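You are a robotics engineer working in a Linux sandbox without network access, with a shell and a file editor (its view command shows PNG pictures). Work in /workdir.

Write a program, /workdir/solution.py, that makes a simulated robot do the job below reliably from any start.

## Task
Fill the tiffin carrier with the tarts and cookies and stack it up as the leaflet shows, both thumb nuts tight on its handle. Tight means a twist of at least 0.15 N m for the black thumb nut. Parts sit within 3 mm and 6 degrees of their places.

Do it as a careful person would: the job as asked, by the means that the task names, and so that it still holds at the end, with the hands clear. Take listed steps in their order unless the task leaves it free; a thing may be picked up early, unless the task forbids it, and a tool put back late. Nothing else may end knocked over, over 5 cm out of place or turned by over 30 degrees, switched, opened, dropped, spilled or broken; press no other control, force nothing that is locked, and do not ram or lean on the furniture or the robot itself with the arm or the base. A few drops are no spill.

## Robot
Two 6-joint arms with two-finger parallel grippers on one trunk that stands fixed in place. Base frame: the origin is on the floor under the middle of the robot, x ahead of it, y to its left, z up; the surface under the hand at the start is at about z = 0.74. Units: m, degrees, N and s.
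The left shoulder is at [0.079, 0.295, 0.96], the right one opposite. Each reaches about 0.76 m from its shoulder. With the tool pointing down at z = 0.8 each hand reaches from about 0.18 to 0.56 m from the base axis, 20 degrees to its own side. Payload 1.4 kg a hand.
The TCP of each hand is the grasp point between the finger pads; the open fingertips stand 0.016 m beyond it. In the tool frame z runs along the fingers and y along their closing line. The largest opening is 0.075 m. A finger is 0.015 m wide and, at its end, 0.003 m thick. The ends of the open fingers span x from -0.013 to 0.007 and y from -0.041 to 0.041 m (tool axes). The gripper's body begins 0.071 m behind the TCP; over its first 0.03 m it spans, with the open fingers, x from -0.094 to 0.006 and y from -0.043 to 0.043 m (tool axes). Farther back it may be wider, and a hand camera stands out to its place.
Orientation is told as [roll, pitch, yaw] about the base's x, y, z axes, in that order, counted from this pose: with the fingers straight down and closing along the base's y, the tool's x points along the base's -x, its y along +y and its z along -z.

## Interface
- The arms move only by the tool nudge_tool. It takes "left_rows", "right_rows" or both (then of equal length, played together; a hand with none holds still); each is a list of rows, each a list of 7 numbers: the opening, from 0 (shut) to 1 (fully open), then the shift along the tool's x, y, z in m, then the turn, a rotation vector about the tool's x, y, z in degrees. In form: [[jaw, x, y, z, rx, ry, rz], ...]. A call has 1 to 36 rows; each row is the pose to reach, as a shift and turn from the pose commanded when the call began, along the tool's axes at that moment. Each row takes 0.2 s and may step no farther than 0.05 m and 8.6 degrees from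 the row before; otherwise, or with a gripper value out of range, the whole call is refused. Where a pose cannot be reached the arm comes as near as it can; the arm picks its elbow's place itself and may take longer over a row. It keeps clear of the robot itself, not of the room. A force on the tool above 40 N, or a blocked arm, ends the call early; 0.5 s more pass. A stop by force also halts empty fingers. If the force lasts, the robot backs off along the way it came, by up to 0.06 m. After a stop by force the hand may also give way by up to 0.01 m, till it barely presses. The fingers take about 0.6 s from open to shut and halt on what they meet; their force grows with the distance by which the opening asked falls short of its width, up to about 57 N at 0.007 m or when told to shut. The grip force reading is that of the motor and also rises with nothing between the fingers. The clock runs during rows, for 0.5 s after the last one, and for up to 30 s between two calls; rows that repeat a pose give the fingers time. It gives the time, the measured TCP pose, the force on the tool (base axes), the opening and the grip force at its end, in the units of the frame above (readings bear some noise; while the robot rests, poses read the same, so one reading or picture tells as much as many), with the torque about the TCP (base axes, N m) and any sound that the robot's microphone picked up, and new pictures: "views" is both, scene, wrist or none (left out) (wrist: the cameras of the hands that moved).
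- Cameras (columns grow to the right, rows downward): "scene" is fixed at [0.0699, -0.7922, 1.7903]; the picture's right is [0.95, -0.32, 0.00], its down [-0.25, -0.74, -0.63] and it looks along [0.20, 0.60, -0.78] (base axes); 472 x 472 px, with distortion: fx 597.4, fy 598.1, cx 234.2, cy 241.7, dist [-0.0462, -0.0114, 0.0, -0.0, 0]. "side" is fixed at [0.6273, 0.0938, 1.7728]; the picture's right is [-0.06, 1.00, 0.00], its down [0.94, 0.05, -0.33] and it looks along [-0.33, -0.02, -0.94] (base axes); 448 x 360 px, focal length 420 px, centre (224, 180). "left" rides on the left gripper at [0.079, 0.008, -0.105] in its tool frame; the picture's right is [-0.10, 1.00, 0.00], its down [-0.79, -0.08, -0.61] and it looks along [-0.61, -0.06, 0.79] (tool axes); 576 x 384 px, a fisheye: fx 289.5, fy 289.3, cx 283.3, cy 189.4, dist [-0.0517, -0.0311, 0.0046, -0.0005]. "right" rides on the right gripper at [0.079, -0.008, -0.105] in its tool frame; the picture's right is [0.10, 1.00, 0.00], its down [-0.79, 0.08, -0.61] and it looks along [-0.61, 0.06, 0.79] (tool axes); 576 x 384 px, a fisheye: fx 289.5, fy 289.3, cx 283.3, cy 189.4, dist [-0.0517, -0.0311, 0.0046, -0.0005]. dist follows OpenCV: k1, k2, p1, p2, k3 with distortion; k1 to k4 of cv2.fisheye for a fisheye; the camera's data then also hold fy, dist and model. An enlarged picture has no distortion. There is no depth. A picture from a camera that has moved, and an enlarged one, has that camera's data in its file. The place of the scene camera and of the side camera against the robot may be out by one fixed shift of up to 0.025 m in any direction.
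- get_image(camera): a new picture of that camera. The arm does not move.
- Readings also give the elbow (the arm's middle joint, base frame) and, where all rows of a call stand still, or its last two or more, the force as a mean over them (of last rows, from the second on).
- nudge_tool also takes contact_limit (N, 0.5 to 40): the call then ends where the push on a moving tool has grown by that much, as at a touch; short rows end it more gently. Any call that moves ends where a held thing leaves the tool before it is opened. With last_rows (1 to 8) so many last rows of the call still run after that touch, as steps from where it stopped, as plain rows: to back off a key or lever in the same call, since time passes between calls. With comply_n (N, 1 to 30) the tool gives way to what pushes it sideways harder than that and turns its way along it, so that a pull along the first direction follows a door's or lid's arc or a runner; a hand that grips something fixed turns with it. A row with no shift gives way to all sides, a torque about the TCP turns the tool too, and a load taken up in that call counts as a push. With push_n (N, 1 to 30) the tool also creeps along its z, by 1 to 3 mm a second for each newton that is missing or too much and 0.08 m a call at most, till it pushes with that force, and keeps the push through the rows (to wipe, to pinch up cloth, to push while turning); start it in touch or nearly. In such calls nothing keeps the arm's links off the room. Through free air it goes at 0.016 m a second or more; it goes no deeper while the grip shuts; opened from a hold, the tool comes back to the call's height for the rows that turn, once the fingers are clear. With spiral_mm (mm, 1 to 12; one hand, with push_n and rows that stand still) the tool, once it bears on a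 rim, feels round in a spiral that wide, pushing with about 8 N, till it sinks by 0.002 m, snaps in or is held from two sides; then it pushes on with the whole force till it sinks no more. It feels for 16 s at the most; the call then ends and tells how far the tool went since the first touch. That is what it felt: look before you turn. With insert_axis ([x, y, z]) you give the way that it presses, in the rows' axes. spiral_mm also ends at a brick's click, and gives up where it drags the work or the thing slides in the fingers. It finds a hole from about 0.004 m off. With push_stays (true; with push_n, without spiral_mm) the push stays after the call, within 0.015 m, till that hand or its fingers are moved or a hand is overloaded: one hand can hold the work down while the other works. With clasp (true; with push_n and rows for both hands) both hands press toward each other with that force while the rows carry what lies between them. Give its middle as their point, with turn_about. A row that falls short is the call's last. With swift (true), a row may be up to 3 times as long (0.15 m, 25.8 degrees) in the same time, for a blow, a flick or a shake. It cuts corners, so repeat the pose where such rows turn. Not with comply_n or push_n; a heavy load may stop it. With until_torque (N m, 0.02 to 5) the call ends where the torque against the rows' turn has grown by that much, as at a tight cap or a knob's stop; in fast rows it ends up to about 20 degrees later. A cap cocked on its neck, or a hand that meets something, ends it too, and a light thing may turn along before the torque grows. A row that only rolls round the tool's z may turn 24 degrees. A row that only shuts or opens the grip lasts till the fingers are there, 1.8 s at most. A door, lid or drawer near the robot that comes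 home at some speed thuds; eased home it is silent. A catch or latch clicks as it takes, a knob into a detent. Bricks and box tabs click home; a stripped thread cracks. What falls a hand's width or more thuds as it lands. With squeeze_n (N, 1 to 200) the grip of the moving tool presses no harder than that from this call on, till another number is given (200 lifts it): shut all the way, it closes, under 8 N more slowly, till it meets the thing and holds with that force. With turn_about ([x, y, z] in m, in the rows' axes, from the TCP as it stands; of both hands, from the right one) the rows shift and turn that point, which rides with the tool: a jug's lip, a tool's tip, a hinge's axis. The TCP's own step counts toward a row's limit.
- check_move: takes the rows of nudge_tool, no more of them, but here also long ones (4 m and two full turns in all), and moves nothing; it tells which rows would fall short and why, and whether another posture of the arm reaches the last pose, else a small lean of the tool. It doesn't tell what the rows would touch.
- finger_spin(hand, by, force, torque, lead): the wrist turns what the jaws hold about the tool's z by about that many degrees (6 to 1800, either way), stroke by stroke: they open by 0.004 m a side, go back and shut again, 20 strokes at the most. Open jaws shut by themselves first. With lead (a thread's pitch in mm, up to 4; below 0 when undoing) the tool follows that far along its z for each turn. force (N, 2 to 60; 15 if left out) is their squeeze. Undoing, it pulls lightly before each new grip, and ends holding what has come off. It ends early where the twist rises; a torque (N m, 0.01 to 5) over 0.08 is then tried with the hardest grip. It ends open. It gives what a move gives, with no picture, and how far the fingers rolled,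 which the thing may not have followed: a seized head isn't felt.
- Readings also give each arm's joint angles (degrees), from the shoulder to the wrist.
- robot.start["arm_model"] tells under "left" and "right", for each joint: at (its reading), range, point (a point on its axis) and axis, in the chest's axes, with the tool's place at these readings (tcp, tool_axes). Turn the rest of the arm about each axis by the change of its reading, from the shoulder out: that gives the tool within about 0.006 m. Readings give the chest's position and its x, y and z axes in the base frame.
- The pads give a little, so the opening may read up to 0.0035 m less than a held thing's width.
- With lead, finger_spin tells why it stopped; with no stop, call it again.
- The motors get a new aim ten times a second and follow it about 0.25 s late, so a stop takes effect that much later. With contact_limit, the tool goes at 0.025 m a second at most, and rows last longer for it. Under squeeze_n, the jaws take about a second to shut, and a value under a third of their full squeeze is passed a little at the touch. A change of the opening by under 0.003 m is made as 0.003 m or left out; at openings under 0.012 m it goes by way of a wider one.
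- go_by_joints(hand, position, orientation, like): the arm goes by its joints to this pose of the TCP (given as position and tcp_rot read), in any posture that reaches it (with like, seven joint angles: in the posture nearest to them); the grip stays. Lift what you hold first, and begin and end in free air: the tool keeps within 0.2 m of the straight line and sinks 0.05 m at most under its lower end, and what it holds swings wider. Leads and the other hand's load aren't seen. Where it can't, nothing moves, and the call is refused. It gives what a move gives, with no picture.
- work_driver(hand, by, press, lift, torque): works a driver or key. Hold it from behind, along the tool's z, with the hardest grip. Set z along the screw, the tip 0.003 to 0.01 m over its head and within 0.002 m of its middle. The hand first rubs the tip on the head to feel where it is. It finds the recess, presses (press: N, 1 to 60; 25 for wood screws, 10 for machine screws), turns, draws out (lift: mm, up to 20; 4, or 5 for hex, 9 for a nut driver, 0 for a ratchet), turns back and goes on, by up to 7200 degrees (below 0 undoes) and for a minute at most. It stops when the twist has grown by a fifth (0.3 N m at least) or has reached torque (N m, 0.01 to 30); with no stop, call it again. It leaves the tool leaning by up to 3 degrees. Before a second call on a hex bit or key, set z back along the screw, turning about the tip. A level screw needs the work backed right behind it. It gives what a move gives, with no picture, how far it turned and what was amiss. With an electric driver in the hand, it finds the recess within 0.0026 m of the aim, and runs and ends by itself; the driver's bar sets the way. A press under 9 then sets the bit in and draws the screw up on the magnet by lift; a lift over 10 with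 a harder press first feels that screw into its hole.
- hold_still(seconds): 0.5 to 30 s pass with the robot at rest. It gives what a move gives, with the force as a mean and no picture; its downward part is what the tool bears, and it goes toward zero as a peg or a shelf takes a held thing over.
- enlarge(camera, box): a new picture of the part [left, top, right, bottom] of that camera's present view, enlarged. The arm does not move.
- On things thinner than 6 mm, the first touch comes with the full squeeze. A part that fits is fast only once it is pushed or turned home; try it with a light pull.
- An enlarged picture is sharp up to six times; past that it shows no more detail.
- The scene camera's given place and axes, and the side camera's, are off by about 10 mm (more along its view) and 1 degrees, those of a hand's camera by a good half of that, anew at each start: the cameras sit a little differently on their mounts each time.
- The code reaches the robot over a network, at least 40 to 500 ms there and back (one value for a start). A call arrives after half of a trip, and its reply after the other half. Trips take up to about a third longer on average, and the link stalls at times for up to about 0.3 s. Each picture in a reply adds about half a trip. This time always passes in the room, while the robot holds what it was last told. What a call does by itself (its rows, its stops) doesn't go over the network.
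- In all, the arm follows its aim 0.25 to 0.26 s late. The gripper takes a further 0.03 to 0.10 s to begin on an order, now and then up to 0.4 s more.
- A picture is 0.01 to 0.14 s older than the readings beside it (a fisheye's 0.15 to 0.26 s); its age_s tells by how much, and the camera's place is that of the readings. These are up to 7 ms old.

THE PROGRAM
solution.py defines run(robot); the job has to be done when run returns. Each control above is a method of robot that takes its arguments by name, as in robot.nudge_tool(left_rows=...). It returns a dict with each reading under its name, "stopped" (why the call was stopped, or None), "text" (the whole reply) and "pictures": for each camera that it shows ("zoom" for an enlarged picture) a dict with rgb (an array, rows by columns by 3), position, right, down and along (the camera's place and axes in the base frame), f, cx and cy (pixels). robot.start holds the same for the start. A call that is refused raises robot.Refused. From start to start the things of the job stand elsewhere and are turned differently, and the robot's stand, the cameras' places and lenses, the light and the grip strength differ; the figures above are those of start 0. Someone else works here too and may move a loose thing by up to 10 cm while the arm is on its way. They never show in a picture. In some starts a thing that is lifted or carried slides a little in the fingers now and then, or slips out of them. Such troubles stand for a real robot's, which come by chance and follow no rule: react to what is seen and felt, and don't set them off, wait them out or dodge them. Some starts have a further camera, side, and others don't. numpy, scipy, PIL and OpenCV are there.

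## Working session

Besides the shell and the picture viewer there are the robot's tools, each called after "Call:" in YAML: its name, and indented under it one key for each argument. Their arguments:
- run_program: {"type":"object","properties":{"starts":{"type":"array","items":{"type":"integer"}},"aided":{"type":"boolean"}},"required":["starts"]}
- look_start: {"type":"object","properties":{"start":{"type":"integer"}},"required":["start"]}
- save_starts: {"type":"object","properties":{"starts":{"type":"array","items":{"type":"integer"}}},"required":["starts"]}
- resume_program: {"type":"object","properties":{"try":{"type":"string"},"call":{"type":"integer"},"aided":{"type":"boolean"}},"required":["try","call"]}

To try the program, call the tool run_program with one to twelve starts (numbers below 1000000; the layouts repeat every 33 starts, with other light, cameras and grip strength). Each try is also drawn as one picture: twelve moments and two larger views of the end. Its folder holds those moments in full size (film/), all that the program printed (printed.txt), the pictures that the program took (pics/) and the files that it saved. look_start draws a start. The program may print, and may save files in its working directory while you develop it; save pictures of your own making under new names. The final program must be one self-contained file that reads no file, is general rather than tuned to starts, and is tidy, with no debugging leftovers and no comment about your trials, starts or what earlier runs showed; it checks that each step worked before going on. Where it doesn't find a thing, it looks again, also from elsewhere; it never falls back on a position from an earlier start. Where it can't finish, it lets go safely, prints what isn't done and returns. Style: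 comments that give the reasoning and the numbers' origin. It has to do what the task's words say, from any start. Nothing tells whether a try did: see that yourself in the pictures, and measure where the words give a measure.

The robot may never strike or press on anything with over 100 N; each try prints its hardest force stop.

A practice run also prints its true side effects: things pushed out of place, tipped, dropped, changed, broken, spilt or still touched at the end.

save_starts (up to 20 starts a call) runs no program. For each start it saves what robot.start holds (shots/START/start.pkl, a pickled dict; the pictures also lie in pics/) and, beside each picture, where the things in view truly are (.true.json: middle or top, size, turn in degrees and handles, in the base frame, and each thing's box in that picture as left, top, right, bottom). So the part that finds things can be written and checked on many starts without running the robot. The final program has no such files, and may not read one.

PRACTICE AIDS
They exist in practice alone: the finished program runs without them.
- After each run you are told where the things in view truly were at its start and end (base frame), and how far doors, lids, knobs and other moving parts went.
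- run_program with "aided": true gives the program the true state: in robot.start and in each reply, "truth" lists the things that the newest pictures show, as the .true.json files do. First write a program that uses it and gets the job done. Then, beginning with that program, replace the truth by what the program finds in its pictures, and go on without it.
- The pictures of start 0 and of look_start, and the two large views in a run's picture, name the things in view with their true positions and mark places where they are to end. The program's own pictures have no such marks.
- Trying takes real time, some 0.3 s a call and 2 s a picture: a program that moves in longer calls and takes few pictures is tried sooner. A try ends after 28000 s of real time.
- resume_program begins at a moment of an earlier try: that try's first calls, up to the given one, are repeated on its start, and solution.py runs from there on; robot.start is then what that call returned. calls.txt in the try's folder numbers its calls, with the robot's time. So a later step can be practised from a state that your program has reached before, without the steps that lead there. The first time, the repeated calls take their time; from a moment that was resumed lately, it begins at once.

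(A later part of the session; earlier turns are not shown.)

View /workdir/runs/035_start0/film.png

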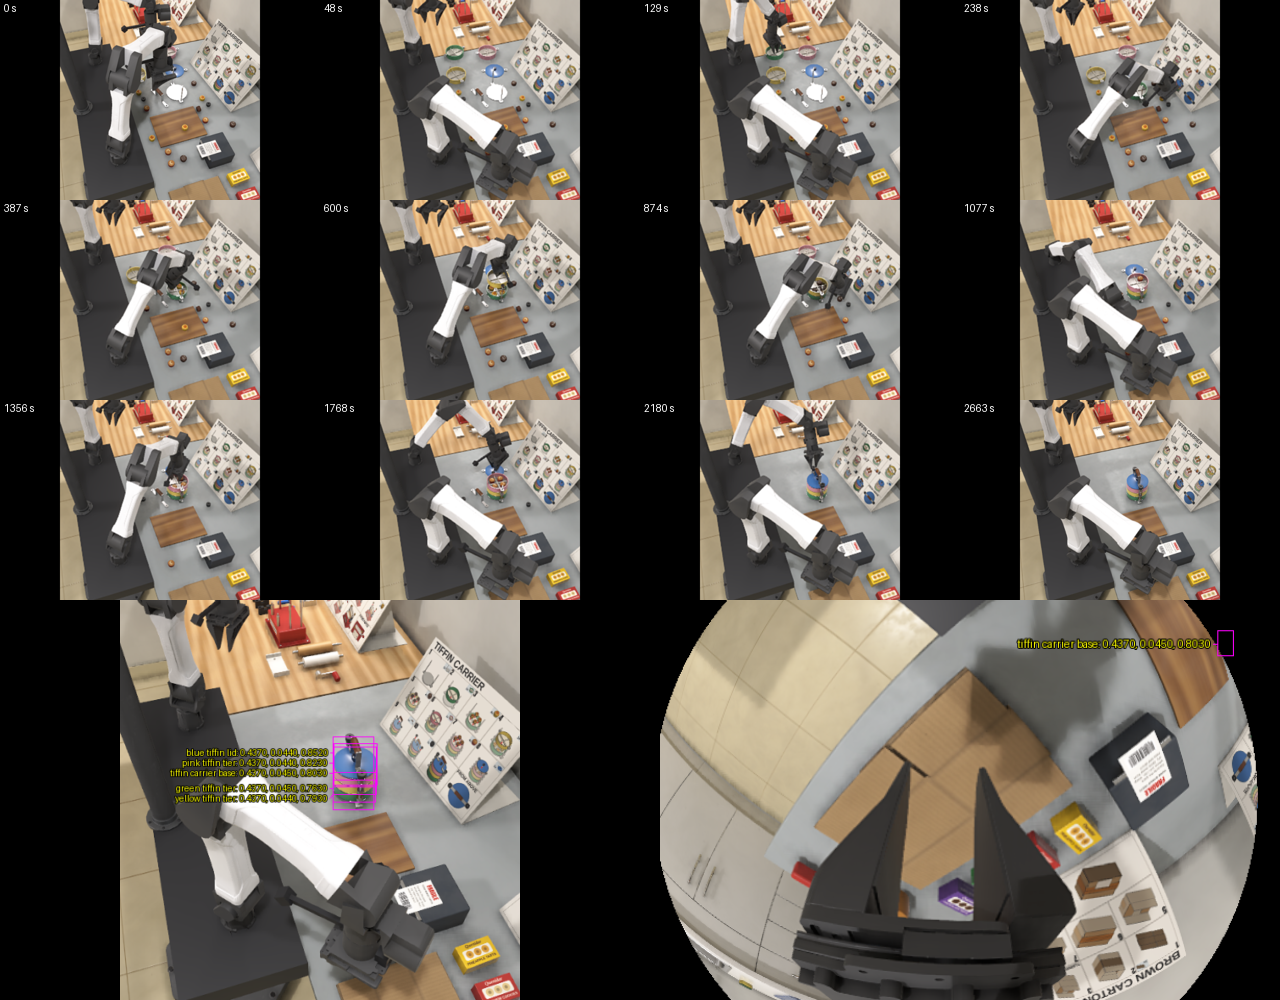

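```bash
cd /workdir && grep -hE " grip [1-9]" runs/035_start*/log.txt | awk '{print $3, $5-$3}' | sort | uniq -c | sort -k2,2n -k3,3n | awk '{printf "%s:%s x%s  ", $2,$3,$1}'; echo; sed -n '/^ *2[0-9][0-9] /p' runs/035_start1/calls.log | awk '$1>=226 && $1<=240' | cut -c1-200; grep -n -B12 -A14 "233 grip" runs/035_start1/log.txt | cut -c1-160
```

```text
11.0:0 x2  11.0:0.1 x2  11.0:0.2 x5  11.0:0.3 x1  17.0:0.5 x1  27.6:0 x1  27.6:0.1 x1  27.6:0.3 x1  30.7:-0.2 x1  30.7:-0.1 x1  30.7:0.2 x1  30.7:0.3 x2  32.0:-0.3 x2  32.0:-0.2 x1  32.0:0.2 x1  32.0:0.5 x1  32.0:0.7 x1  35.4:-0.5 x2  35.4:-0.4 x3  35.4:-0.3 x5  35.4:-0.2 x5  35.4:-0.1 x16  35.4:0 x4  35.4:0.1 x2  35.4:0.2 x7  35.4:0.3 x3  35.4:0.4 x5  65.6:-0.4 x3  
227 right rows 15 pos [0.3888, 0.1215, 0.7933] rot [8.7, -32.1, 76.3] F [3.3, 2.6, -1.1] w 35.3 gf 0.0 
228 right rows 10 pos [0.3882, 0.1247, 0.7964] rot [8.5, -32.4, 76.5] F [0.4, 0.5, 0.8] w 35.3 gf 0.1 
230 right rows 13 pos [0.3891, 0.1239, 0.7845] rot [8.3, -32.5, 76.8] F [1.9, 0.4, -0.1] w 35.3 gf 0.1 
231 right rows 10 pos [0.3876, 0.1227, 0.7814] rot [8.5, -32.2, 76.5] F [-1.0, -0.7, -0.4] w 35.3 gf 0.0 
233 right rows 4 pos [0.3872, 0.1234, 0.7817] rot [8.5, -32.3, 76.6] F [-1.1, -1.5, 0.5] w 22.0 gf 11.9 {'squeeze_n': 1}
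234 right rows 8 pos [0.3871, 0.1222, 0.8218] rot [8.9, -31.7, 76.4] F [0.0, -1.8, -0.3] w 23.8 gf 2.0 
236 right rows 30 pos [0.3843, 0.1325, 0.8175] rot [10.5, -27.5, -36.1] F [-0.7, -1.3, -0.4] w 23.8 gf 1.7 
238 right rows 10 pos [0.3831, 0.1312, 0.8081] rot [10.0, -28.2, -35.5] F [-1.0, -1.7, -0.5] w 23.8 gf 1.8 
239 right rows 10 pos [0.384, 0.1342, 0.8123] rot [10.4, -28.0, -35.8] F [0.3, 1.3, -0.6] w 23.8 gf 2.0 
240 right rows 10 pos [0.3834, 0.1331, 0.8112] rot [9.9, -28.1, -35.6] F [1.7, 0.5, 0.6] w 23.8 gf 1.6 
197-        vs truth 0.1 -0.7 -0.4 along -0.1
198-===== put_in ['pineapple'] 224
199- 224 pick pineapple at 392.1 120.6 756.9 lean 0 right cost 15.4 yaw 79 tilt 30 -> 393.3 126.2 759.5 lean 1 yaw -32 tilt 30
200-   226 fit base 0.77 d -0.8 -0.7 -0.5 0.6 0.3 0.1
201-   226 fit pineapple 0.79 d -0.2 2.6 -0.0 0.0 0.0 -0.0
202-        vs truth 0.6 0.1 -0.3 along 0.3
203-   229 fit base 0.76 d -0.4 0.4 -0.0 0.6 0.3 0.1
204-   229 fit pineapple 0.78 d -0.4 0.4 -0.0 0.0 0.0 0.0
205-        vs truth 0.6 0.1 -0.3 along 0.3
206-   232 fit base 0.67 d 0.3 -0.3 -0.1 0.6 0.3 -0.4
207-   232 fit pineapple 0.74 d 0.5 0.2 0.0 0.1 -0.0 -0.0
208-        vs truth 0.7 -0.5 -0.3 along -0.2
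209:   233 grip 0.0 -> 22.0 F 11.9
210-   235 fit pineapple 0.74 d -3.5 0.4 0.2 0.9 1.2 -1.1
211-        vs truth 0.2 -0.6 1.0 along -0.9
212-      in hand -0.5 1.5 0.1 0.1 -0.1 -0.0
213-   237 fit base 0.74 d 2.6 -0.8 0.9 0.4 -0.3 0.1
214-   237 fit pineapple 0.74 d 1.8 -1.5 0.1 1.2 -1.9 0.1
215-        vs truth 0.9 -0.3 -0.1 along 0.9
216-      in hand -1.4 0.5 -0.5 0.1 -0.1 -0.0
217-   242 fit base 0.74 d -0.4 0.5 -0.2 0.5 -0.1 -0.1
218-   242 fit pineapple 0.72 d 0.7 0.4 -0.9 1.1 -0.9 0.4
219-        vs truth -0.5 0.3 -0.1 along -0.5
220-      in hand -0.8 0.5 -0.1 0.1 -0.1 -0.0
221-   246 grip 35.4 -> 34.9 F 0.0
222-   248 fit base 0.70 d -0.2 -0.6 0.3 0.3 0.0 -0.1
223-   248 fit pineapple 0.56 d 0.7 -4.2 -0.0 -0.0 0.0 0.0
```

```bash
cd /workdir && grep -n -B12 -A8 "405 grip" runs/035_start0/log.txt | cut -c1-160;  awk '$1>=398 && $1<=411' runs/035_start0/calls.log | cut -c1-200; ls dev; head -3 runs/035_start0/calls.txt; grep -h "" runs/035_start0/calls.txt | sed -n '404,408p' | cut -c1-300
```

```text
388-      in hand 0.8 1.1 -0.4 -0.2 0.0 0.1
389-   389 grip 35.4 -> 35.4 F 0.1
390-   391 fit base 0.75 d 0.1 -0.4 -0.3 0.4 0.1 0.0
391-   391 fit cashew 0.73 d 1.3 -0.7 -0.0 0.2 -0.1 0.0
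392-        vs truth -0.3 -0.8 -0.3 along -0.4
393-===== put_in ['cashew'] 391
394- 391 pick cashew at 274.1 -279.2 740.0 lean 0 left cost 3.4 yaw -75 tilt 40 -> 460.8 29.5 816.2 lean 0 yaw -45 tilt 40
395-   395 examine cashew doubt 0.03 -> cashew lean 2 score 0.72 lead 0.34 d -4.3 -2.9 9.8 (0.4s)
396- 395 pick cashew at 269.7 -282.5 749.8 lean 2 left cost 3.2 yaw -76 tilt 42 -> 460.8 29.5 816.2 lean 0 yaw -45 tilt 40
397-   397 fit cashew 0.72 d -1.0 0.5 0.5 -1.2 0.2 0.0
398-   399 fit cashew 0.74 d 0.5 -0.2 -0.4 -1.2 0.2 -0.0
399-   404 fit cashew 0.77 d -0.7 0.1 -0.2 -1.2 0.3 -0.0
400:   405 grip 0.0 -> 23.2 F 6.0
401-   407 fit cashew 0.26 d -0.4 1.4 0.2 2.5 1.1 0.5  FAILED
402-      in hand 0.3 0.0 0.5 -0.0 -0.2 -0.2
403-   409 grip 35.4 -> 35.1 F 0.1
404-Setback with the four cashew pastries: the cashew did not come up with the hand.
405-===== recover [] 410
406- stock 440.0 50.0 90.0 lid 488.0 218.0 740.0 0.00; handle 338.0 42.0 740.0 0.00; nut 566.0 -84.0 740.0 0.01; nut 252.0 56.0 740.0 0.03; cashew 268.0 -340.0 
407-===== review [] 441
408-   444 fit base 0.76 d -2.4 -0.4 1.6 -0.1 -0.2 -0.1
398 left rows 15 pos [0.2806, -0.263, 0.7748] rot [-1.6, -37.3, -75.6] F [2.0, -6.5, -0.7] w 41.3 gf 0.0 
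400 left rows 13 pos [0.2834, -0.2648, 0.765] rot [-1.5, -37.5, -75.5] F [-0.3, 1.5, -0.4] w 41.3 gf 0.0 
401 left rows 10 pos [0.2823, -0.2627, 0.7593] rot [-1.8, -37.0, -75.3] F [-0.9, 2.5, 0.6] w 41.3 gf 0.0 
402 left rows 10 pos [0.2814, -0.2621, 0.7586] rot [-2.0, -36.9, -75.2] F [1.0, -0.7, -0.4] w 41.3 gf 0.1 
403 left rows 10 pos [0.2818, -0.2628, 0.761] rot [-1.7, -37.0, -75.4] F [-0.2, -0.7, -0.4] w 41.3 gf 0.1 
405 left rows 4 pos [0.2813, -0.2629, 0.7615] rot [-1.8, -37.0, -75.5] F [-1.2, 2.3, -0.3] w 23.2 gf 6.0 {'squeeze_n': 1}
406 left rows 8 pos [0.282, -0.2626, 0.8054] rot [-1.8, -37.3, -75.5] F [0.0, -0.1, -1.0] w 24.2 gf 0.1 
408 left rows 8 pos [0.2832, -0.2665, 0.7708] rot [-1.7, -38.0, -75.6] F [-2.1, 4.3, 0.6] w 24.2 gf 0.1 
409 left rows 3 pos [0.2821, -0.2648, 0.7665] rot [-1.6, -37.4, -75.6] F [0.1, 2.2, 1.0] w 35.1 gf 0.1 
410 left rows 16 pos [0.283, -0.2646, 0.8117] rot [-1.7, -37.2, -75.6] F [-0.7, 1.3, -0.3] w 35.1 gf 0.1 
411 left rows 8 pos [0.2777, -0.2468, 0.9592] rot [-1.8, -37.1, -75.6] F [4.2, -8.9, 0.8] w 35.1 gf 0.1 
b8.pkl
c0.py
e1.py
e2.py
ed.py
f.pkl
f0.py
g0.py
hook0.py
hook0_old.py
hook1.py
k0.py
plot.py
s0.py
sh.py
t1.py
t2.py
v.py
v0.py
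x1.py
x10.py
x11.py
x12.py
x13.py
x14.py
x15.py
x16.py
x17.py
x18.py
x19.py
x2.py
x3.py
x4.py
x5.py
x6.py
x6a.py
x7.py
x8.py
x9.py
1 6.3 s nudge_tool
2 10.3 s nudge_tool
3 10.6 s get_image
404 1093.3 s enlarge
405 1096.5 s nudge_tool
406 1098.8 s nudge_tool
407 1099.1 s enlarge
408 1101.7 s nudge_tool
```

```bash
cd /workdir && cat dev/x18.py dev/x19.py; cat runs/033_start1/log.txt | tail -40 | cut -c1-200; echo; cat runs/034_start1/log.txt | tail -40 | cut -c1-200
```

```text
RESUME = '/workdir/runs/032_start1/ck_0030.pkl'
def run(robot):
    J = make(robot)
    def width(arm, t, tag):
        v = arm.look(t.corners(12 * MM)); overlay(v, [t], '%04d' % N()); log('   look', tag, N(), 'w', arm.width * 1000)
    def take(xy, pred=lambda m: True):
        t = min(J.loose, key=lambda t: norm(pos(t.T)[:2] - xy)); t.examined = True
        m = [m for m in J.takes(t, t.T) if pred(m)][0]; assert J.pick(t, m); return t, m.arm, m
    # A: as it went before
    t = min(J.loose, key=lambda t: norm(pos(t.T)[:2] - [.193, -.112])); t.examined = True; t.T[2, 3] += .005
    takes = [m for m in J.takes(t, t.T) if m.arm.side == 'left']; m = J.move_aside(t, takes); J.pick(t, m); arm = m.arm
    J.go(arm, raised(m.end, HOVER) @ inv(arm.held)); goal = m.end @ inv(arm.held)
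    for h in (10, 6, 3, 0):
        arm.follow([raised(goal, h * MM)], pace=.01, rest=0, shake=True); width(arm, t, 'h%d' % h)
    arm.load = None; arm.grip(arm.grasp.parting); width(arm, t, 'open'); arm.follow([raised(arm.T, HOVER)]); t.T = m.end; width(arm, t, 'up')
    # B: press others straight down
    for xy, press in (((.555, -.18), 4), ((.538, -.037), 8), ((.623, -.09), 12)):
        t, arm, m = take(np.array(xy), lambda m: m.arm.side == 'right'); low = raised(arm.T, -HOVER); log('PRESS', t.name, press)
        arm.follow([raised(low, -press * MM)], pace=.005, rest=2); width(arm, t, 'pressed'); arm.load = None
        arm.grip(arm.grasp.parting); arm.follow([raised(arm.T, HOVER)]); t.T = m.start; width(arm, t, 'up')
RESUME = '/workdir/runs/032_start1/ck_0030.pkl'
def run(robot):
    J = make(robot); I = np.eye(4); rng = np.random.default_rng(0)
    def st(arm): return '%.1f/%.1f%s' % (arm.width * 1000, arm.reply[arm.side + '_grip_force'], '!' if arm.reply['stopped'] else '')
    for xy, delta in (((.555, -.18), 0.5), ((.538, -.037), -0.4), ((.623, -.09), 1.0), ((.548, .03), None), ((.23, -.247), 0.0)):
        t = min(J.loose, key=lambda t: norm(pos(t.T)[:2] - xy)); t.examined = True
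        m = [m for m in J.takes(t, t.T) if m.arm.side == 'right'][0]; arm, g = m.arm, m.grasp; t.T = m.start
        J.go(arm, raised(t.T @ g.T, CLOSE), g.opening)
        for k in range(6):
            if not J.look_at_part(arm, t): log('lost'); break
            P = t.T @ g.T; arm.follow([P], pace=.01, shake=True, rest=0); out = []
            arm.grip(0, rows=4, squeeze_n=1 + (k % 2)); out.append(st(arm))
            if delta is not None: arm.grip(arm.width + delta * MM); out.append('hold ' + st(arm))
            arm.follow([raised(P, .02)], pace=.01); out.append('up ' + st(arm))
            arm.follow([raised(P, -.007)], pace=.005, shake=True); out.append('press ' + st(arm))
            y = P[:3, 1]
            arm.play_poses(P, [shift(*y * a * MM) @ P for a in (3, 6, 6, 0, -3, -6, -6, 0)]); out.append('rub ' + st(arm))
            arm.follow([raised(P, .001)], pace=.005); arm.grip(g.opening); out.append(st(arm))
            arm.follow([raised(P, CLOSE)], pace=.01, rest=0)
            log('RES', delta, t.name, ' '.join(out))
        arm.follow([raised(arm.T, .04)])
   look h10 48 w 25.9
   look h6 50 w 25.9
   look h3 52 w 25.9
   look h0 54 w 25.9
   55 grip 35.4 -> 35.6 F 0.0
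   look open 56 w 35.6
   look up 58 w 35.6
 58 pick chocolate at 554.5 -180.8 740.0 lean 0 right cost 0.4 yaw 15 tilt 20 -> False
   61 fit chocolate 0.81 d -0.8 -1.8 0.8 0.4 -0.2 -0.0
   64 fit chocolate 0.78 d -0.4 -0.3 -0.0 0.4 0.1 0.0
   70 fit chocolate 0.77 d -0.2 -0.4 0.1 0.4 0.1 0.0
   71 grip 0.0 -> 28.1 F 0.5
   73 fit chocolate 0.76 d 0.6 0.8 -0.5 0.4 -0.2 -0.3
      in hand 1.5 0.3 -0.0 0.0 0.1 -0.0
PRESS chocolate 4
   look pressed 75 w 24.8
   76 grip 35.4 -> 35.6 F 0.1
   look up 78 w 35.6
 78 pick pineapple at 537.9 -37.2 740.0 lean 0 right cost 0.2 yaw 30 tilt 20 -> False
   80 fit pineapple 0.68 d 0.0 -1.8 0.1 0.4 0.2 -0.0
   83 fit pineapple 0.64 d -0.2 -0.3 0.4 0.4 0.1 -0.0
   85 fit pineapple 0.64 d -0.5 -0.3 0.4 0.4 0.2 0.0
   86 grip 0.0 -> 25.2 F 2.4
   88 fit pineapple 0.66 d -0.0 0.1 -0.2 0.0 0.4 -0.0
      in hand 0.0 0.5 -0.6 -0.1 0.0 -0.1
PRESS pineapple 8
   look pressed 90 w 25.2
   91 grip 35.4 -> 35.3 F 0.0
   look up 93 w 35.3
 93 pick pineapple at 623.3 -91.7 740.0 lean 0 right cost 0.2 yaw 15 tilt 30 -> False
   95 fit pineapple 0.67 d 0.7 -2.9 -0.3 0.2 0.0 -0.0
   99 fit pineapple 0.59 d -0.7 0.4 1.0 0.0 0.0 0.0
   101 fit pineapple 0.63 d -0.7 -0.3 0.5 0.2 0.0 -0.0
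   102 grip 0.0 -> 28.4 F 0.7
   104 fit pineapple 0.73 d 1.5 0.6 -0.0 0.2 -0.1 -0.0
      in hand -1.3 0.5 -2.1 -0.2 0.1 -0.1
PRESS pineapple 12
   look pressed 106 w 24.1
   107 grip 35.4 -> 34.9 F 0.0
   look up 109 w 34.9

RES None pineapple 24.8/3.3 up 24.8/3.5 press 24.8/3.4 rub 24.8/3.4 41.0/0.1
   254 fit pineapple 0.68 d 4.8 3.6 -0.7 0.3 0.1 -0.0
   256 grip 0.0 -> 25.9 F 2.0
   261 grip 41.4 -> 41.0 F 0.1
RES None pineapple 25.9/2.0 up 25.9/1.5 press 26.3/1.3 rub 26.3/2.0 41.0/0.1
   263 fit pineapple 0.65 d 2.8 3.3 0.5 0.2 0.2 0.0
   265 grip 0.0 -> 26.6 F 1.8
   270 grip 41.4 -> 41.8 F 0.1
RES None pineapple 26.6/1.8 up 26.6/2.3 press 26.6/1.9 rub 26.6/1.6 41.8/0.1
   274 fit cashew 0.70 d -1.5 -0.2 3.7 0.3 -0.0 -0.0
   276 grip 0.0 -> 25.2 F 3.0
   277 grip 25.2 -> 25.2 F 2.9
   282 grip 41.4 -> 41.0 F 0.1
RES 0.0 cashew 25.2/3.0 hold 25.2/2.9 up 25.2/3.2 press 25.2/2.4 rub 25.2/3.3 41.0/0.1
   284 fit cashew 0.70 d -4.0 0.5 0.9 0.2 -0.1 0.0
   286 grip 0.0 -> 24.8 F 3.3
   287 grip 24.8 -> 24.8 F 3.1
  [291 nudge_tool] stopped in row 2 (right hand): the held thing left the tool; the commanded pose is now the measured one
   292 grip 41.4 -> 41.0 F 0.1
RES 0.0 cashew 24.8/3.3 hold 24.8/3.1 up 24.8/3.1 press 24.8/3.3 rub 24.8/4.2 41.0/0.1
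   294 fit cashew 0.70 d 0.7 2.0 0.4 0.3 0.1 0.0
   296 grip 0.0 -> 24.1 F 4.4
   297 grip 24.1 -> 24.1 F 5.1
   302 grip 41.4 -> 41.0 F 0.0
RES 0.0 cashew 24.1/4.4 hold 24.1/5.1 up 24.1/4.3 press 24.1/5.1 rub 24.1/4.8 41.0/0.0
   304 fit cashew 0.70 d -0.7 2.0 -0.1 0.2 0.1 -0.0
   306 grip 0.0 -> 26.6 F 1.7
   307 grip 26.6 -> 26.6 F 1.9
   312 grip 41.4 -> 41.8 F 0.2
RES 0.0 cashew 26.6/1.7 hold 26.6/1.9 up 26.6/1.5 press 26.6/1.4 rub 26.6/1.7 41.8/0.2
   314 fit cashew 0.71 d -4.0 0.4 -0.5 0.3 0.1 0.0
   316 grip 0.0 -> 25.2 F 3.2
   317 grip 25.2 -> 25.2 F 2.8
   322 grip 41.4 -> 41.0 F 0.0
RES 0.0 cashew 25.2/3.2 hold 25.2/2.8 up 25.2/2.6 press 25.2/3.9 rub 25.2/3.1 41.0/0.0
   324 fit cashew 0.71 d 0.2 1.8 -0.1 0.2 0.1 -0.0
   326 grip 0.0 -> 24.8 F 3.2
   327 grip 24.8 -> 24.8 F 3.5
   332 grip 41.4 -> 41.0 F 0.0
RES 0.0 cashew 24.8/3.2 hold 24.8/3.5 up 24.8/3.3 press 24.8/3.5 rub 24.8/3.3 41.0/0.0
```

```bash
cd /workdir && awk '/===== start_nut/{f=1} f' runs/035_start5/log.txt | grep -vE "fit |misses|in hand" | cut -c1-150 | head -230
```

```text
===== start_nut [] 562
 562 pick nut at 261.7 147.7 740.0 lean 0 left cost 0.8 yaw -60 tilt 10 -> 461.1 192.9 855.5 lean 0 yaw 0 tilt 10
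   564 examine nut doubt 0.01 -> nut lean 0 score 0.68 lead 0.19 d 0.3 -3.7 1.3 (0.3s)
 564 pick nut at 262.0 143.9 741.3 lean 0 left cost 0.7 yaw -60 tilt 10 -> 461.4 60.9 855.8 lean 0 yaw -45 tilt 10
   571 grip 0.0 -> 23.0 F 28.7
   588 grip 30.7 -> 30.6 F 0.1
      nut right 116.66 carrier 459.9 125.7 744.2 -0.2 -0.1 -89.8
===== start_nut [] 590
 590 pick nut at 279.7 207.9 740.0 lean 0 left cost 0.9 yaw -45 tilt 10 -> 460.1 191.9 855.2 lean 0 yaw 0 tilt 10
   592 examine nut doubt 0.02 -> nut lean 1 score 0.67 lead 0.19 d 1.1 -2.7 0.9 (0.3s)
 592 pick nut at 280.6 205.1 740.9 lean 1 left cost 0.7 yaw -30 tilt 9 -> 460.1 191.9 855.2 lean 0 yaw 0 tilt 10
   599 grip 0.0 -> 23.0 F 25.7
   610 grip 30.7 -> 31.0 F 0.1
      nut left 117.25 carrier 461.1 127.5 743.1 -0.2 -0.1 -89.7
===== run_down [] 612
      nut left 117.70 carrier 462.3 126.7 744.4 0.0 -0.2 -89.4
      nut left 118.09 carrier 462.7 126.8 744.2 0.1 -0.3 -89.5
    stroke left yaw 8 tilt 35 .. yaw -90 tilt 35
      twist left 0.020 w 23.6 yaw -89 tilt 35 F -2.7 -1.7 0.1
      twist left 0.050 w 23.0 yaw -89 tilt 35 F -2.4 -0.4 0.3
      twist left 0.050 w 22.6 yaw -89 tilt 35 F 0.5 -0.9 -0.4
      twist left -0.010 w 23.0 yaw -89 tilt 35 F -1.9 0.0 -0.9
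      nut left 116.82 carrier 462.6 126.0 744.3 0.3 -0.1 -89.0
    stroke left yaw 8 tilt 35 .. yaw -89 tilt 35
      twist left 0.040 w 23.6 yaw -89 tilt 34 F -3.5 -0.6 0.8
      twist left 0.060 w 23.4 yaw -89 tilt 34 F -2.0 0.3 -0.3
      twist left 0.020 w 22.8 yaw -89 tilt 34 F -2.3 -1.1 -0.3
      twist left 0.030 w 22.6 yaw -89 tilt 34 F -6.4 -0.2 -0.1
      nut left 116.06 carrier 462.1 127.0 744.0 0.1 -0.2 -89.3
    stroke left yaw 8 tilt 35 .. yaw -89 tilt 35
      twist left 0.040 w 23.2 yaw -89 tilt 34 F -0.2 -1.2 -0.4
      twist left 0.020 w 23.2 yaw -89 tilt 35 F -1.4 0.2 0.4
      twist left 0.050 w 23.2 yaw -89 tilt 35 F -1.9 -0.7 0.4
      twist left 0.030 w 22.6 yaw -89 tilt 34 F -2.1 0.0 0.5
      nut left 115.00 carrier 461.3 127.2 744.2 0.1 -0.2 -89.1
    stroke left yaw 8 tilt 35 .. yaw -89 tilt 35
      twist left 0.010 w 23.0 yaw -89 tilt 34 F -2.0 -0.3 -0.4
      twist left 0.060 w 23.2 yaw -89 tilt 34 F -1.9 -0.6 0.9
      twist left -0.010 w 23.2 yaw -89 tilt 34 F -2.4 0.1 0.7
      twist left 0.020 w 23.0 yaw -88 tilt 34 F -2.5 -0.8 -0.7
      nut left 114.06 carrier 461.9 126.8 745.0 0.1 -0.2 -89.0
    stroke left yaw 9 tilt 35 .. yaw -89 tilt 35
      twist left 0.040 w 23.0 yaw -88 tilt 34 F -1.9 -1.6 -0.1
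      twist left 0.000 w 22.6 yaw -89 tilt 34 F -2.0 -0.9 1.0
      twist left 0.000 w 23.0 yaw -89 tilt 34 F -2.3 0.3 -0.4
      twist left 0.040 w 23.2 yaw -89 tilt 34 F 0.6 0.5 -0.1
      nut left 112.54 carrier 462.0 126.6 744.7 0.2 -0.3 -88.9
    stroke left yaw 9 tilt 35 .. yaw -89 tilt 35
      twist left 0.030 w 23.2 yaw -88 tilt 35 F -0.4 0.1 0.9
      twist left 0.030 w 22.6 yaw -88 tilt 35 F -2.3 -0.2 0.6
      nut left 112.40 carrier 462.0 127.3 744.1 0.1 -0.1 -89.1
    stroke left yaw 8 tilt 35 .. yaw -89 tilt 35
      twist left 0.070 w 23.0 yaw -88 tilt 34 F -1.3 -0.5 0.0
      twist left 0.030 w 23.0 yaw -88 tilt 34 F -1.9 -0.3 0.0
      nut left 112.04 carrier 462.3 127.5 743.9 0.3 -0.1 -88.8
    stroke left yaw 9 tilt 35 .. yaw -89 tilt 35
===== run_down [] 689
      nut right 118.32 carrier 458.6 130.2 743.8 -0.4 0.3 -88.7
      nut right 118.09 carrier 458.3 129.7 743.8 -0.3 0.3 -88.6
    stroke right yaw 91 tilt 35 .. yaw -6 tilt 35
      twist right 0.020 w 23.2 yaw -6 tilt 35 F 0.6 0.5 -1.0
      twist right 0.030 w 23.2 yaw -6 tilt 35 F -0.1 -1.2 -0.6
      twist right 0.050 w 22.8 yaw -6 tilt 35 F -0.7 -0.6 0.3
      twist right 0.030 w 22.6 yaw -6 tilt 35 F -3.4 -3.3 -0.4
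      nut right 116.40 carrier 459.0 127.8 744.4 -0.3 0.2 -89.8
    stroke right yaw 98 tilt 35 .. yaw 0 tilt 35
      twist right 0.100 w 23.4 yaw 1 tilt 35 F -1.6 -2.1 -0.7
      twist right 0.040 w 23.2 yaw 1 tilt 35 F -2.3 -2.5 0.1
      twist right 0.070 w 23.0 yaw 1 tilt 35 F 4.4 3.2 -0.1
      twist right 0.060 w 22.6 yaw 1 tilt 35 F -1.3 -3.1 0.4
      nut right 114.99 carrier 457.3 128.5 744.2 -0.7 -0.0 -90.7
    stroke right yaw 97 tilt 35 .. yaw -1 tilt 34
      twist right 0.050 w 23.0 yaw 0 tilt 34 F -0.8 -0.8 0.2
      twist right 0.050 w 23.2 yaw -0 tilt 35 F 0.0 -0.7 1.3
      twist right 0.070 w 23.2 yaw -0 tilt 35 F -0.8 -3.2 0.4
      twist right 0.090 w 22.8 yaw -0 tilt 35 F -1.4 -3.1 -0.3
      nut right 112.64 carrier 457.6 127.1 744.4 -0.3 -0.7 -90.6
    stroke right yaw 89 tilt 34 .. yaw -8 tilt 35
      twist right 0.130 w 22.8 yaw -7 tilt 35 F -6.2 -8.7 -0.5
===== tighten [] 734
      nut left 111.40 carrier 459.9 129.0 744.8 0.1 -0.6 -90.5
      nut left 111.62 carrier 460.6 128.5 745.2 0.3 -0.8 -90.3
    stroke left yaw -15 tilt 35 .. yaw -68 tilt 36
      nut right 112.39 carrier 457.5 129.5 744.9 -0.3 -0.6 -90.8
      nut right 112.56 carrier 457.7 129.4 745.1 -0.3 -0.5 -90.8
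    stroke right yaw 67 tilt 34 .. yaw 14 tilt 35
   748 grip 0.0 -> 23.0 F 39.5
   749 grip 0.0 -> 22.8 F 39.6
      twist left 0.150 w 22.6 yaw -22 tilt 36 F -2.1 -0.7 0.5
      twist left 0.190 w 22.4 yaw -29 tilt 36 F -0.8 -1.0 -0.3
      twist left 0.170 w 22.2 yaw -36 tilt 36 F -1.3 -1.0 0.3
      twist left 0.250 w 22.4 yaw -43 tilt 36 F -0.1 -1.6 -0.3
      twist left 0.250 w 22.4 yaw -50 tilt 36 F -1.2 -1.0 2.2
      twist left 0.150 w 22.6 yaw -58 tilt 36 F -0.6 -1.0 -0.2
      twist left 0.160 w 23.0 yaw -66 tilt 36 F -1.6 -0.8 0.6
      nut left 111.67 carrier 460.4 128.1 745.2 0.4 -0.8 -92.2
    stroke left yaw -17 tilt 36 .. yaw -70 tilt 36
   762 grip 0.0 -> 22.6 F 39.3
      twist right 0.060 w 22.8 yaw 60 tilt 35 F -1.7 -1.2 -0.1
      twist right 0.090 w 22.8 yaw 53 tilt 35 F -1.2 -0.6 0.3
      twist right 0.090 w 22.8 yaw 45 tilt 35 F 0.1 1.9 1.5
      twist right 0.100 w 22.8 yaw 38 tilt 35 F -1.7 -0.7 0.3
      twist right 0.040 w 22.8 yaw 30 tilt 35 F -2.2 -2.6 -0.1
      twist right 0.090 w 22.8 yaw 22 tilt 35 F 0.6 0.9 -1.0
      twist right 0.100 w 22.8 yaw 15 tilt 35 F -3.9 -4.6 -0.2
      nut right 112.47 carrier 459.1 129.4 745.2 -0.3 -0.6 -92.9
    stroke right yaw 72 tilt 34 .. yaw 20 tilt 35
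   775 grip 0.0 -> 22.6 F 40.1
      twist left 0.240 w 22.4 yaw -23 tilt 36 F 0.0 -1.4 1.8
      twist left 0.270 w 22.4 yaw -30 tilt 36 F -1.1 0.0 0.2
      twist left 0.240 w 22.8 yaw -38 tilt 36 F -1.5 -0.2 -0.7
      twist left 0.150 w 22.8 yaw -45 tilt 36 F -0.2 0.1 0.4
      twist left 0.180 w 22.4 yaw -53 tilt 36 F -3.8 -0.2 -0.4
      twist left 0.160 w 22.2 yaw -61 tilt 36 F 0.4 -0.2 -0.2
      twist left 0.190 w 22.4 yaw -68 tilt 36 F 1.1 0.4 1.1
      nut left 111.72 carrier 461.2 128.5 745.2 0.2 -0.9 -94.9
    stroke left yaw -20 tilt 35 .. yaw -72 tilt 36
   788 grip 0.0 -> 22.8 F 39.8
      twist right 0.070 w 22.4 yaw 66 tilt 34 F 1.2 1.4 -0.7
      twist right 0.080 w 22.4 yaw 58 tilt 35 F 3.2 2.0 0.5
      twist right 0.040 w 22.4 yaw 51 tilt 34 F 1.3 2.3 0.9
      twist right 0.070 w 22.4 yaw 43 tilt 34 F -2.0 -0.8 -0.6
      twist right 0.030 w 22.4 yaw 35 tilt 35 F -2.4 -1.6 0.5
      twist right 0.050 w 22.4 yaw 28 tilt 35 F -1.5 -0.9 -0.3
      twist right 0.000 w 22.4 yaw 20 tilt 34 F -1.4 -1.8 0.0
      nut right 112.53 carrier 459.3 130.6 744.9 -0.3 -0.5 -95.2
    stroke right yaw 70 tilt 34 .. yaw 17 tilt 35
   800 grip 0.0 -> 22.6 F 40.5
      twist left 0.120 w 22.4 yaw -26 tilt 36 F -1.3 0.2 0.3
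      twist left 0.330 w 22.2 yaw -33 tilt 36 F 4.3 -1.9 0.0
      nut left 111.76 carrier 460.9 130.2 745.1 0.3 -0.7 -95.7
    stroke left yaw -21 tilt 35 .. yaw -73 tilt 36
   806 grip 0.0 -> 22.8 F 39.9
      twist right 0.050 w 22.6 yaw 63 tilt 34 F 2.0 2.2 0.2
      twist right 0.040 w 22.6 yaw 56 tilt 34 F 0.3 2.0 2.2
      twist right 0.070 w 22.6 yaw 48 tilt 34 F -0.9 0.4 2.1
      twist right 0.090 w 22.6 yaw 41 tilt 34 F 0.2 1.1 3.5
      twist right 0.020 w 22.6 yaw 33 tilt 35 F 0.9 1.7 -0.1
      twist right 0.070 w 22.6 yaw 26 tilt 35 F -3.2 -2.9 2.0
      twist right 0.090 w 22.6 yaw 18 tilt 35 F -1.9 -2.3 0.9
      nut right 112.51 carrier 458.5 133.1 745.3 -0.3 -0.3 -95.6
    stroke right yaw 69 tilt 35 .. yaw 17 tilt 35
   819 grip 0.0 -> 23.0 F 40.4
      twist left 0.260 w 22.4 yaw -27 tilt 35 F -0.2 -0.6 0.0
      twist left 0.210 w 22.2 yaw -33 tilt 36 F -1.8 -1.3 0.0
      twist left 0.460 w 22.4 yaw -40 tilt 36 F -0.5 -0.9 -0.1
      nut left 111.74 carrier 461.4 132.2 745.1 0.3 -0.8 -98.5
    stroke left yaw -23 tilt 35 .. yaw -76 tilt 36
   828 grip 0.0 -> 23.0 F 39.3
      twist right 0.080 w 23.0 yaw 63 tilt 34 F 1.9 1.6 0.8
      twist right 0.070 w 23.0 yaw 55 tilt 34 F 0.6 2.1 2.3
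      twist right 0.060 w 23.0 yaw 48 tilt 34 F 0.3 1.4 1.0
      twist right 0.070 w 23.0 yaw 40 tilt 34 F -0.4 0.1 1.3
      twist right 0.090 w 23.0 yaw 33 tilt 34 F -0.7 -1.2 -0.1
      twist right 0.090 w 23.0 yaw 25 tilt 34 F -1.3 -2.2 0.7
      twist right 0.120 w 23.0 yaw 18 tilt 34 F 0.2 0.5 0.0
      nut right 112.66 carrier 459.7 133.4 743.8 -0.4 -0.5 -98.6
    stroke right yaw 74 tilt 34 .. yaw 21 tilt 34
   840 grip 0.0 -> 22.8 F 40.4
      twist left 0.090 w 22.4 yaw -30 tilt 35 F -1.3 -0.2 1.3
      twist left 0.400 w 22.4 yaw -36 tilt 36 F -1.2 -0.6 1.4
      nut left 112.11 carrier 461.9 133.0 744.7 0.2 -0.8 -99.5
    stroke left yaw -25 tilt 35 .. yaw -77 tilt 36
   847 grip 0.0 -> 22.6 F 40.6
      twist right 0.060 w 22.8 yaw 67 tilt 34 F 1.5 1.4 3.5
      twist right 0.110 w 22.8 yaw 60 tilt 34 F 2.0 0.8 1.0
      twist right 0.060 w 22.8 yaw 52 tilt 34 F 3.0 2.5 0.7
      twist right 0.060 w 22.8 yaw 45 tilt 34 F 0.1 -0.6 0.1
      twist right 0.060 w 22.8 yaw 37 tilt 34 F -2.0 -1.6 -0.1
      twist right 0.100 w 22.8 yaw 30 tilt 34 F -0.5 -0.5 0.2
      twist right 0.060 w 22.8 yaw 22 tilt 34 F -1.0 -1.3 -0.1
      nut right 112.62 carrier 459.8 133.7 744.4 -0.3 -0.5 -99.5
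    stroke right yaw 73 tilt 34 .. yaw 21 tilt 34
   860 grip 0.0 -> 22.4 F 39.4
      twist left 0.270 w 22.2 yaw -31 tilt 36 F -0.2 -2.2 0.2
      twist left 0.360 w 22.2 yaw -37 tilt 36 F 0.4 -2.5 -0.4
      nut left 112.25 carrier 462.1 134.4 744.8 0.1 -0.7 -102.1
    stroke left yaw -27 tilt 35 .. yaw -80 tilt 36
   868 grip 0.0 -> 22.8 F 40.0
      twist right 0.100 w 22.4 yaw 67 tilt 34 F 0.2 0.0 1.5
      twist right 0.080 w 22.4 yaw 59 tilt 34 F 2.4 1.8 -0.9
      twist right 0.040 w 22.4 yaw 52 tilt 34 F 0.9 0.3 2.0
      twist right 0.050 w 22.4 yaw 44 tilt 34 F 1.5 0.9 -0.5
      twist right 0.070 w 22.4 yaw 37 tilt 34 F -0.1 0.2 2.1
      twist right 0.070 w 22.4 yaw 29 tilt 35 F -2.6 -1.3 0.4
      twist right 0.110 w 22.4 yaw 21 tilt 34 F -1.0 -1.3 0.8
      nut right 112.58 carrier 459.8 135.6 744.4 -0.4 -0.4 -102.1
    stroke right yaw 70 tilt 35 .. yaw 18 tilt 34
   881 grip 0.0 -> 22.8 F 40.6
      twist left 0.150 w 22.4 yaw -33 tilt 35 F -1.8 2.0 4.1
      twist left 0.370 w 22.6 yaw -40 tilt 35 F -1.3 -0.6 1.9
      nut left 112.32 carrier 462.1 135.6 744.3 0.1 -0.6 -104.1
    stroke left yaw -29 tilt 35 .. yaw -82 tilt 36
   888 grip 0.0 -> 22.6 F 40.5
      twist right 0.100 w 22.8 yaw 64 tilt 34 F 1.5 1.1 0.4
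      twist right 0.100 w 22.8 yaw 57 tilt 35 F 3.6 2.1 0.8
      twist right 0.100 w 22.8 yaw 49 tilt 35 F 2.1 1.1 0.5
      twist right 0.070 w 22.6 yaw 41 tilt 35 F 3.3 1.1 0.3
      twist right 0.110 w 22.6 yaw 34 tilt 35 F -2.0 -0.2 1.0
      twist right 0.090 w 22.8 yaw 27 tilt 35 F -1.9 -1.3 -0.3
      twist right 0.130 w 22.6 yaw 19 tilt 34 F -2.4 -3.3 0.7
      nut right 112.60 carrier 460.5 136.4 744.3 -0.4 -0.4 -104.1
    stroke right yaw 76 tilt 35 .. yaw 23 tilt 34
   901 grip 0.0 -> 22.8 F 39.7
      twist left 0.320 w 22.4 yaw -35 tilt 35 F -1.1 -1.2 0.0
      nut left 112.32 carrier 462.0 135.8 744.4 0.1 -0.5 -104.2
    stroke left yaw -29 tilt 35 .. yaw -82 tilt 35
   908 grip 0.0 -> 22.6 F 40.2
      twist right 0.090 w 22.8 yaw 69 tilt 35 F 0.8 -0.5 3.5
      twist right 0.090 w 22.8 yaw 62 tilt 35 F 3.0 1.5 2.5
      twist right 0.060 w 22.8 yaw 54 tilt 35 F 1.2 0.3 0.6
      twist right 0.060 w 22.8 yaw 47 tilt 35 F 3.4 2.0 0.6
      twist right 0.080 w 22.8 yaw 39 tilt 35 F -0.3 -0.6 1.5
      twist right 0.080 w 22.8 yaw 32 tilt 35 F -3.3 -2.9 0.3
      twist right 0.080 w 22.8 yaw 24 tilt 35 F 0.5 -2.2 -0.5
      nut right 112.47 carrier 459.6 136.1 744.4 -0.3 -0.5 -104.2
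    stroke right yaw 76 tilt 35 .. yaw 23 tilt 34
   921 grip 0.0 -> 22.8 F 40.1
      twist left 0.330 w 22.4 yaw -35 tilt 35 F -0.8 -2.9 0.6
      nut left 112.29 carrier 461.3 135.9 744.5 0.1 -0.5 -104.7
    stroke left yaw -30 tilt 35 .. yaw -82 tilt 36
   928 grip 0.0 -> 22.6 F 40.2
      twist right 0.040 w 22.6 yaw 69 tilt 35 F -2.0 -1.1 1.9
      twist right 0.050 w 22.6 yaw 62 tilt 34 F -0.7 0.1 0.2
      twist right 0.050 w 22.6 yaw 54 tilt 35 F 2.2 1.6 0.2
      twist right 0.050 w 22.6 yaw 47 tilt 35 F 2.3 2.5 0.6
      twist right 0.060 w 22.6 yaw 39 tilt 35 F 1.4 0.9 0.2
      twist right 0.050 w 22.6 yaw 32 tilt 35 F -0.6 -1.4 0.4
      twist right 0.110 w 22.6 yaw 24 tilt 35 F -0.5 -2.4 -0.6
      nut right 112.31 carrier 460.5 138.1 744.6 -0.3 -0.1 -104.4
```

```bash
cd /workdir && ls runs/035_start5/ | grep -v "^o_\|^e_" | tr '\n' ' '; ls runs/035_start5/pics | tail -5; ls runs/035_start5/film; awk '/===== tighten/{f++} f==2' runs/035_start5/log.txt | grep -vE "fit |misses|in hand|stroke|grip" | cut -c1-100 | awk '/twist/{printf "%s%s ", substr($2,1,1), $3; next} {print}' ; echo; awk '/===== run_down/{f++} f' runs/035_start0/log.txt | grep -vE "fit |misses|in hand|stroke|grip" | cut -c1-100 | awk '/twist/{printf "%s%s ", substr($2,1,1), $3; next} {print}'
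```

```text
calls.log calls.txt ck_0030.pkl ck_0045.pkl ck_0071.pkl ck_0102.pkl ck_0126.pkl ck_0151.pkl ck_0217.pkl ck_0225.pkl ck_0247.pkl ck_0254.pkl ck_0275.pkl ck_0301.pkl ck_0323.pkl ck_0347.pkl ck_0368.pkl ck_0375.pkl ck_0407.pkl ck_0431.pkl ck_0456.pkl ck_0482.pkl ck_0504.pkl ck_0512.pkl ck_0533.pkl ck_0562.pkl ck_0590.pkl ck_0612.pkl ck_0689.pkl ck_0734.pkl ck_1045.pkl ck_1082.pkl ck_1087.pkl ck_1096.pkl film film.png log.txt pics printed.txt solution.py 968_zoom.png
981_zoom.json
981_zoom.png
988_zoom.json
988_zoom.png
00_0s.png
01_56s.png
02_143s.png
03_279s.png
04_446s.png
05_706s.png
06_1035s.png
07_1277s.png
08_1576s.png
09_2050s.png
10_2519s.png
11_2971s.png
===== tighten [] 1096
      nut left 111.69 carrier 462.5 139.6 743.9 0.0 -0.6 -111.6
      nut left 112.41 carrier 462.7 140.5 743.8 -0.0 -0.4 -111.6
      nut right 112.27 carrier 459.7 141.1 744.0 -0.5 0.0 -111.4
      nut right 112.32 carrier 459.4 141.7 744.1 -0.5 0.1 -111.3
l0.210 l0.360       nut left 112.50 carrier 462.2 139.6 744.0 0.1 -0.4 -112.1
r0.080 r0.110 r0.060 r0.080 r0.070 r0.090 r0.080       nut right 112.13 carrier 460.8 142.6 744.8 -0.4 0.3 -111.3
l0.180 l0.340       nut left 112.66 carrier 462.5 141.1 743.8 0.1 -0.5 -113.6
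r0.050 r0.160 r0.120 r0.160 r0.100 r0.110 r0.140       nut right 112.17 carrier 459.1 144.6 744.4 -0.6 0.2 -112.7
l0.310 l0.510       nut left 112.67 carrier 462.5 142.7 743.4 -0.0 -0.4 -115.4
r0.150 r0.120 r0.130 r0.150 r0.130 r0.160 r0.130       nut right 112.20 carrier 460.3 144.8 744.3 -0.5 0.1 -115.5
l0.270 l0.390       nut left 112.53 carrier 463.0 142.9 744.0 0.0 -0.4 -117.3
r0.120 r0.090 r0.090 r0.130 r0.210 r0.180 r0.180       nut right 112.04 carrier 460.9 144.8 744.1 -0.5 0.1 -116.9
l0.470       nut left 112.60 carrier 463.0 142.5 743.6 0.1 -0.4 -117.3
r0.180 r0.200 r0.190 r0.210 r0.260 r0.330       nut right 112.09 carrier 460.7 144.7 743.8 -0.5 0.1 -117.2
l0.350 The carrier is filled and stacked, and both nuts are tight.

===== run_down [] 750
      nut left 117.55 carrier 438.7 48.7 743.2 -0.3 0.3 89.5
      nut left 117.61 carrier 438.8 48.7 743.1 -0.4 0.3 89.5
l0.050 l0.030 l0.030 l0.100       nut left 116.95 carrier 437.9 48.0 743.1 -0.4 0.3 89.6
l0.060 l0.030 l0.000 l0.090       nut left 115.68 carrier 437.5 48.2 743.2 -0.3 0.2 89.7
l0.070 l0.060 l0.000 l0.050       nut left 114.96 carrier 437.8 48.2 743.3 -0.5 0.4 89.8
l0.040 l0.050 l0.060 l0.020       nut left 113.91 carrier 437.7 48.6 743.3 -0.4 0.2 89.9
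l0.060 l0.020 l0.040 l0.050       nut left 112.85 carrier 437.7 48.9 743.2 -0.4 0.2 90.1
l0.050 l0.050 l0.070       nut left 111.82 carrier 437.8 48.3 744.2 -0.5 0.7 90.7
===== run_down [] 826
      nut right 116.61 carrier 436.2 49.2 745.0 0.3 0.2 89.8
      nut right 118.35 carrier 436.2 49.1 743.9 0.2 -0.1 89.9
r0.020 r0.080 r0.080 r0.080       nut right 114.98 carrier 435.9 46.2 744.8 0.4 0.8 88.8
r0.050 r0.020 r0.030 r0.020       nut right 115.95 carrier 435.7 48.0 743.8 0.5 -0.4 87.8
r0.070 r0.050 r0.070 r0.100       nut right 114.95 carrier 435.3 47.6 743.7 0.3 -0.5 87.7
r0.080 r0.070 r0.090 r0.050       nut right 113.81 carrier 435.6 44.1 743.6 0.0 0.2 86.6
r0.080 r0.040 r0.060 r0.080       nut right 112.81 carrier 435.8 43.4 743.8 0.0 0.3 85.1
r0.090 r0.070 r0.110       nut right 112.53 carrier 434.8 43.3 743.5 0.1 0.0 84.1
r0.140 r0.150 ===== tighten [] 907
      nut left 111.48 carrier 436.7 44.1 743.4 -0.4 0.2 84.0
      nut left 111.44 carrier 436.9 44.2 743.4 -0.6 0.2 84.1
      nut right 112.26 carrier 435.1 45.3 743.7 0.0 -0.1 83.4
      nut right 112.11 carrier 434.9 45.1 743.8 0.1 -0.1 83.3
l0.290 l0.320       nut left 111.59 carrier 436.3 42.9 743.3 -0.6 0.4 83.0
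r0.200 r0.390       nut right 112.06 carrier 435.9 43.8 743.7 0.1 -0.1 82.1
l0.220 l0.340 The carrier is filled and stacked, and both nuts are tight.
```

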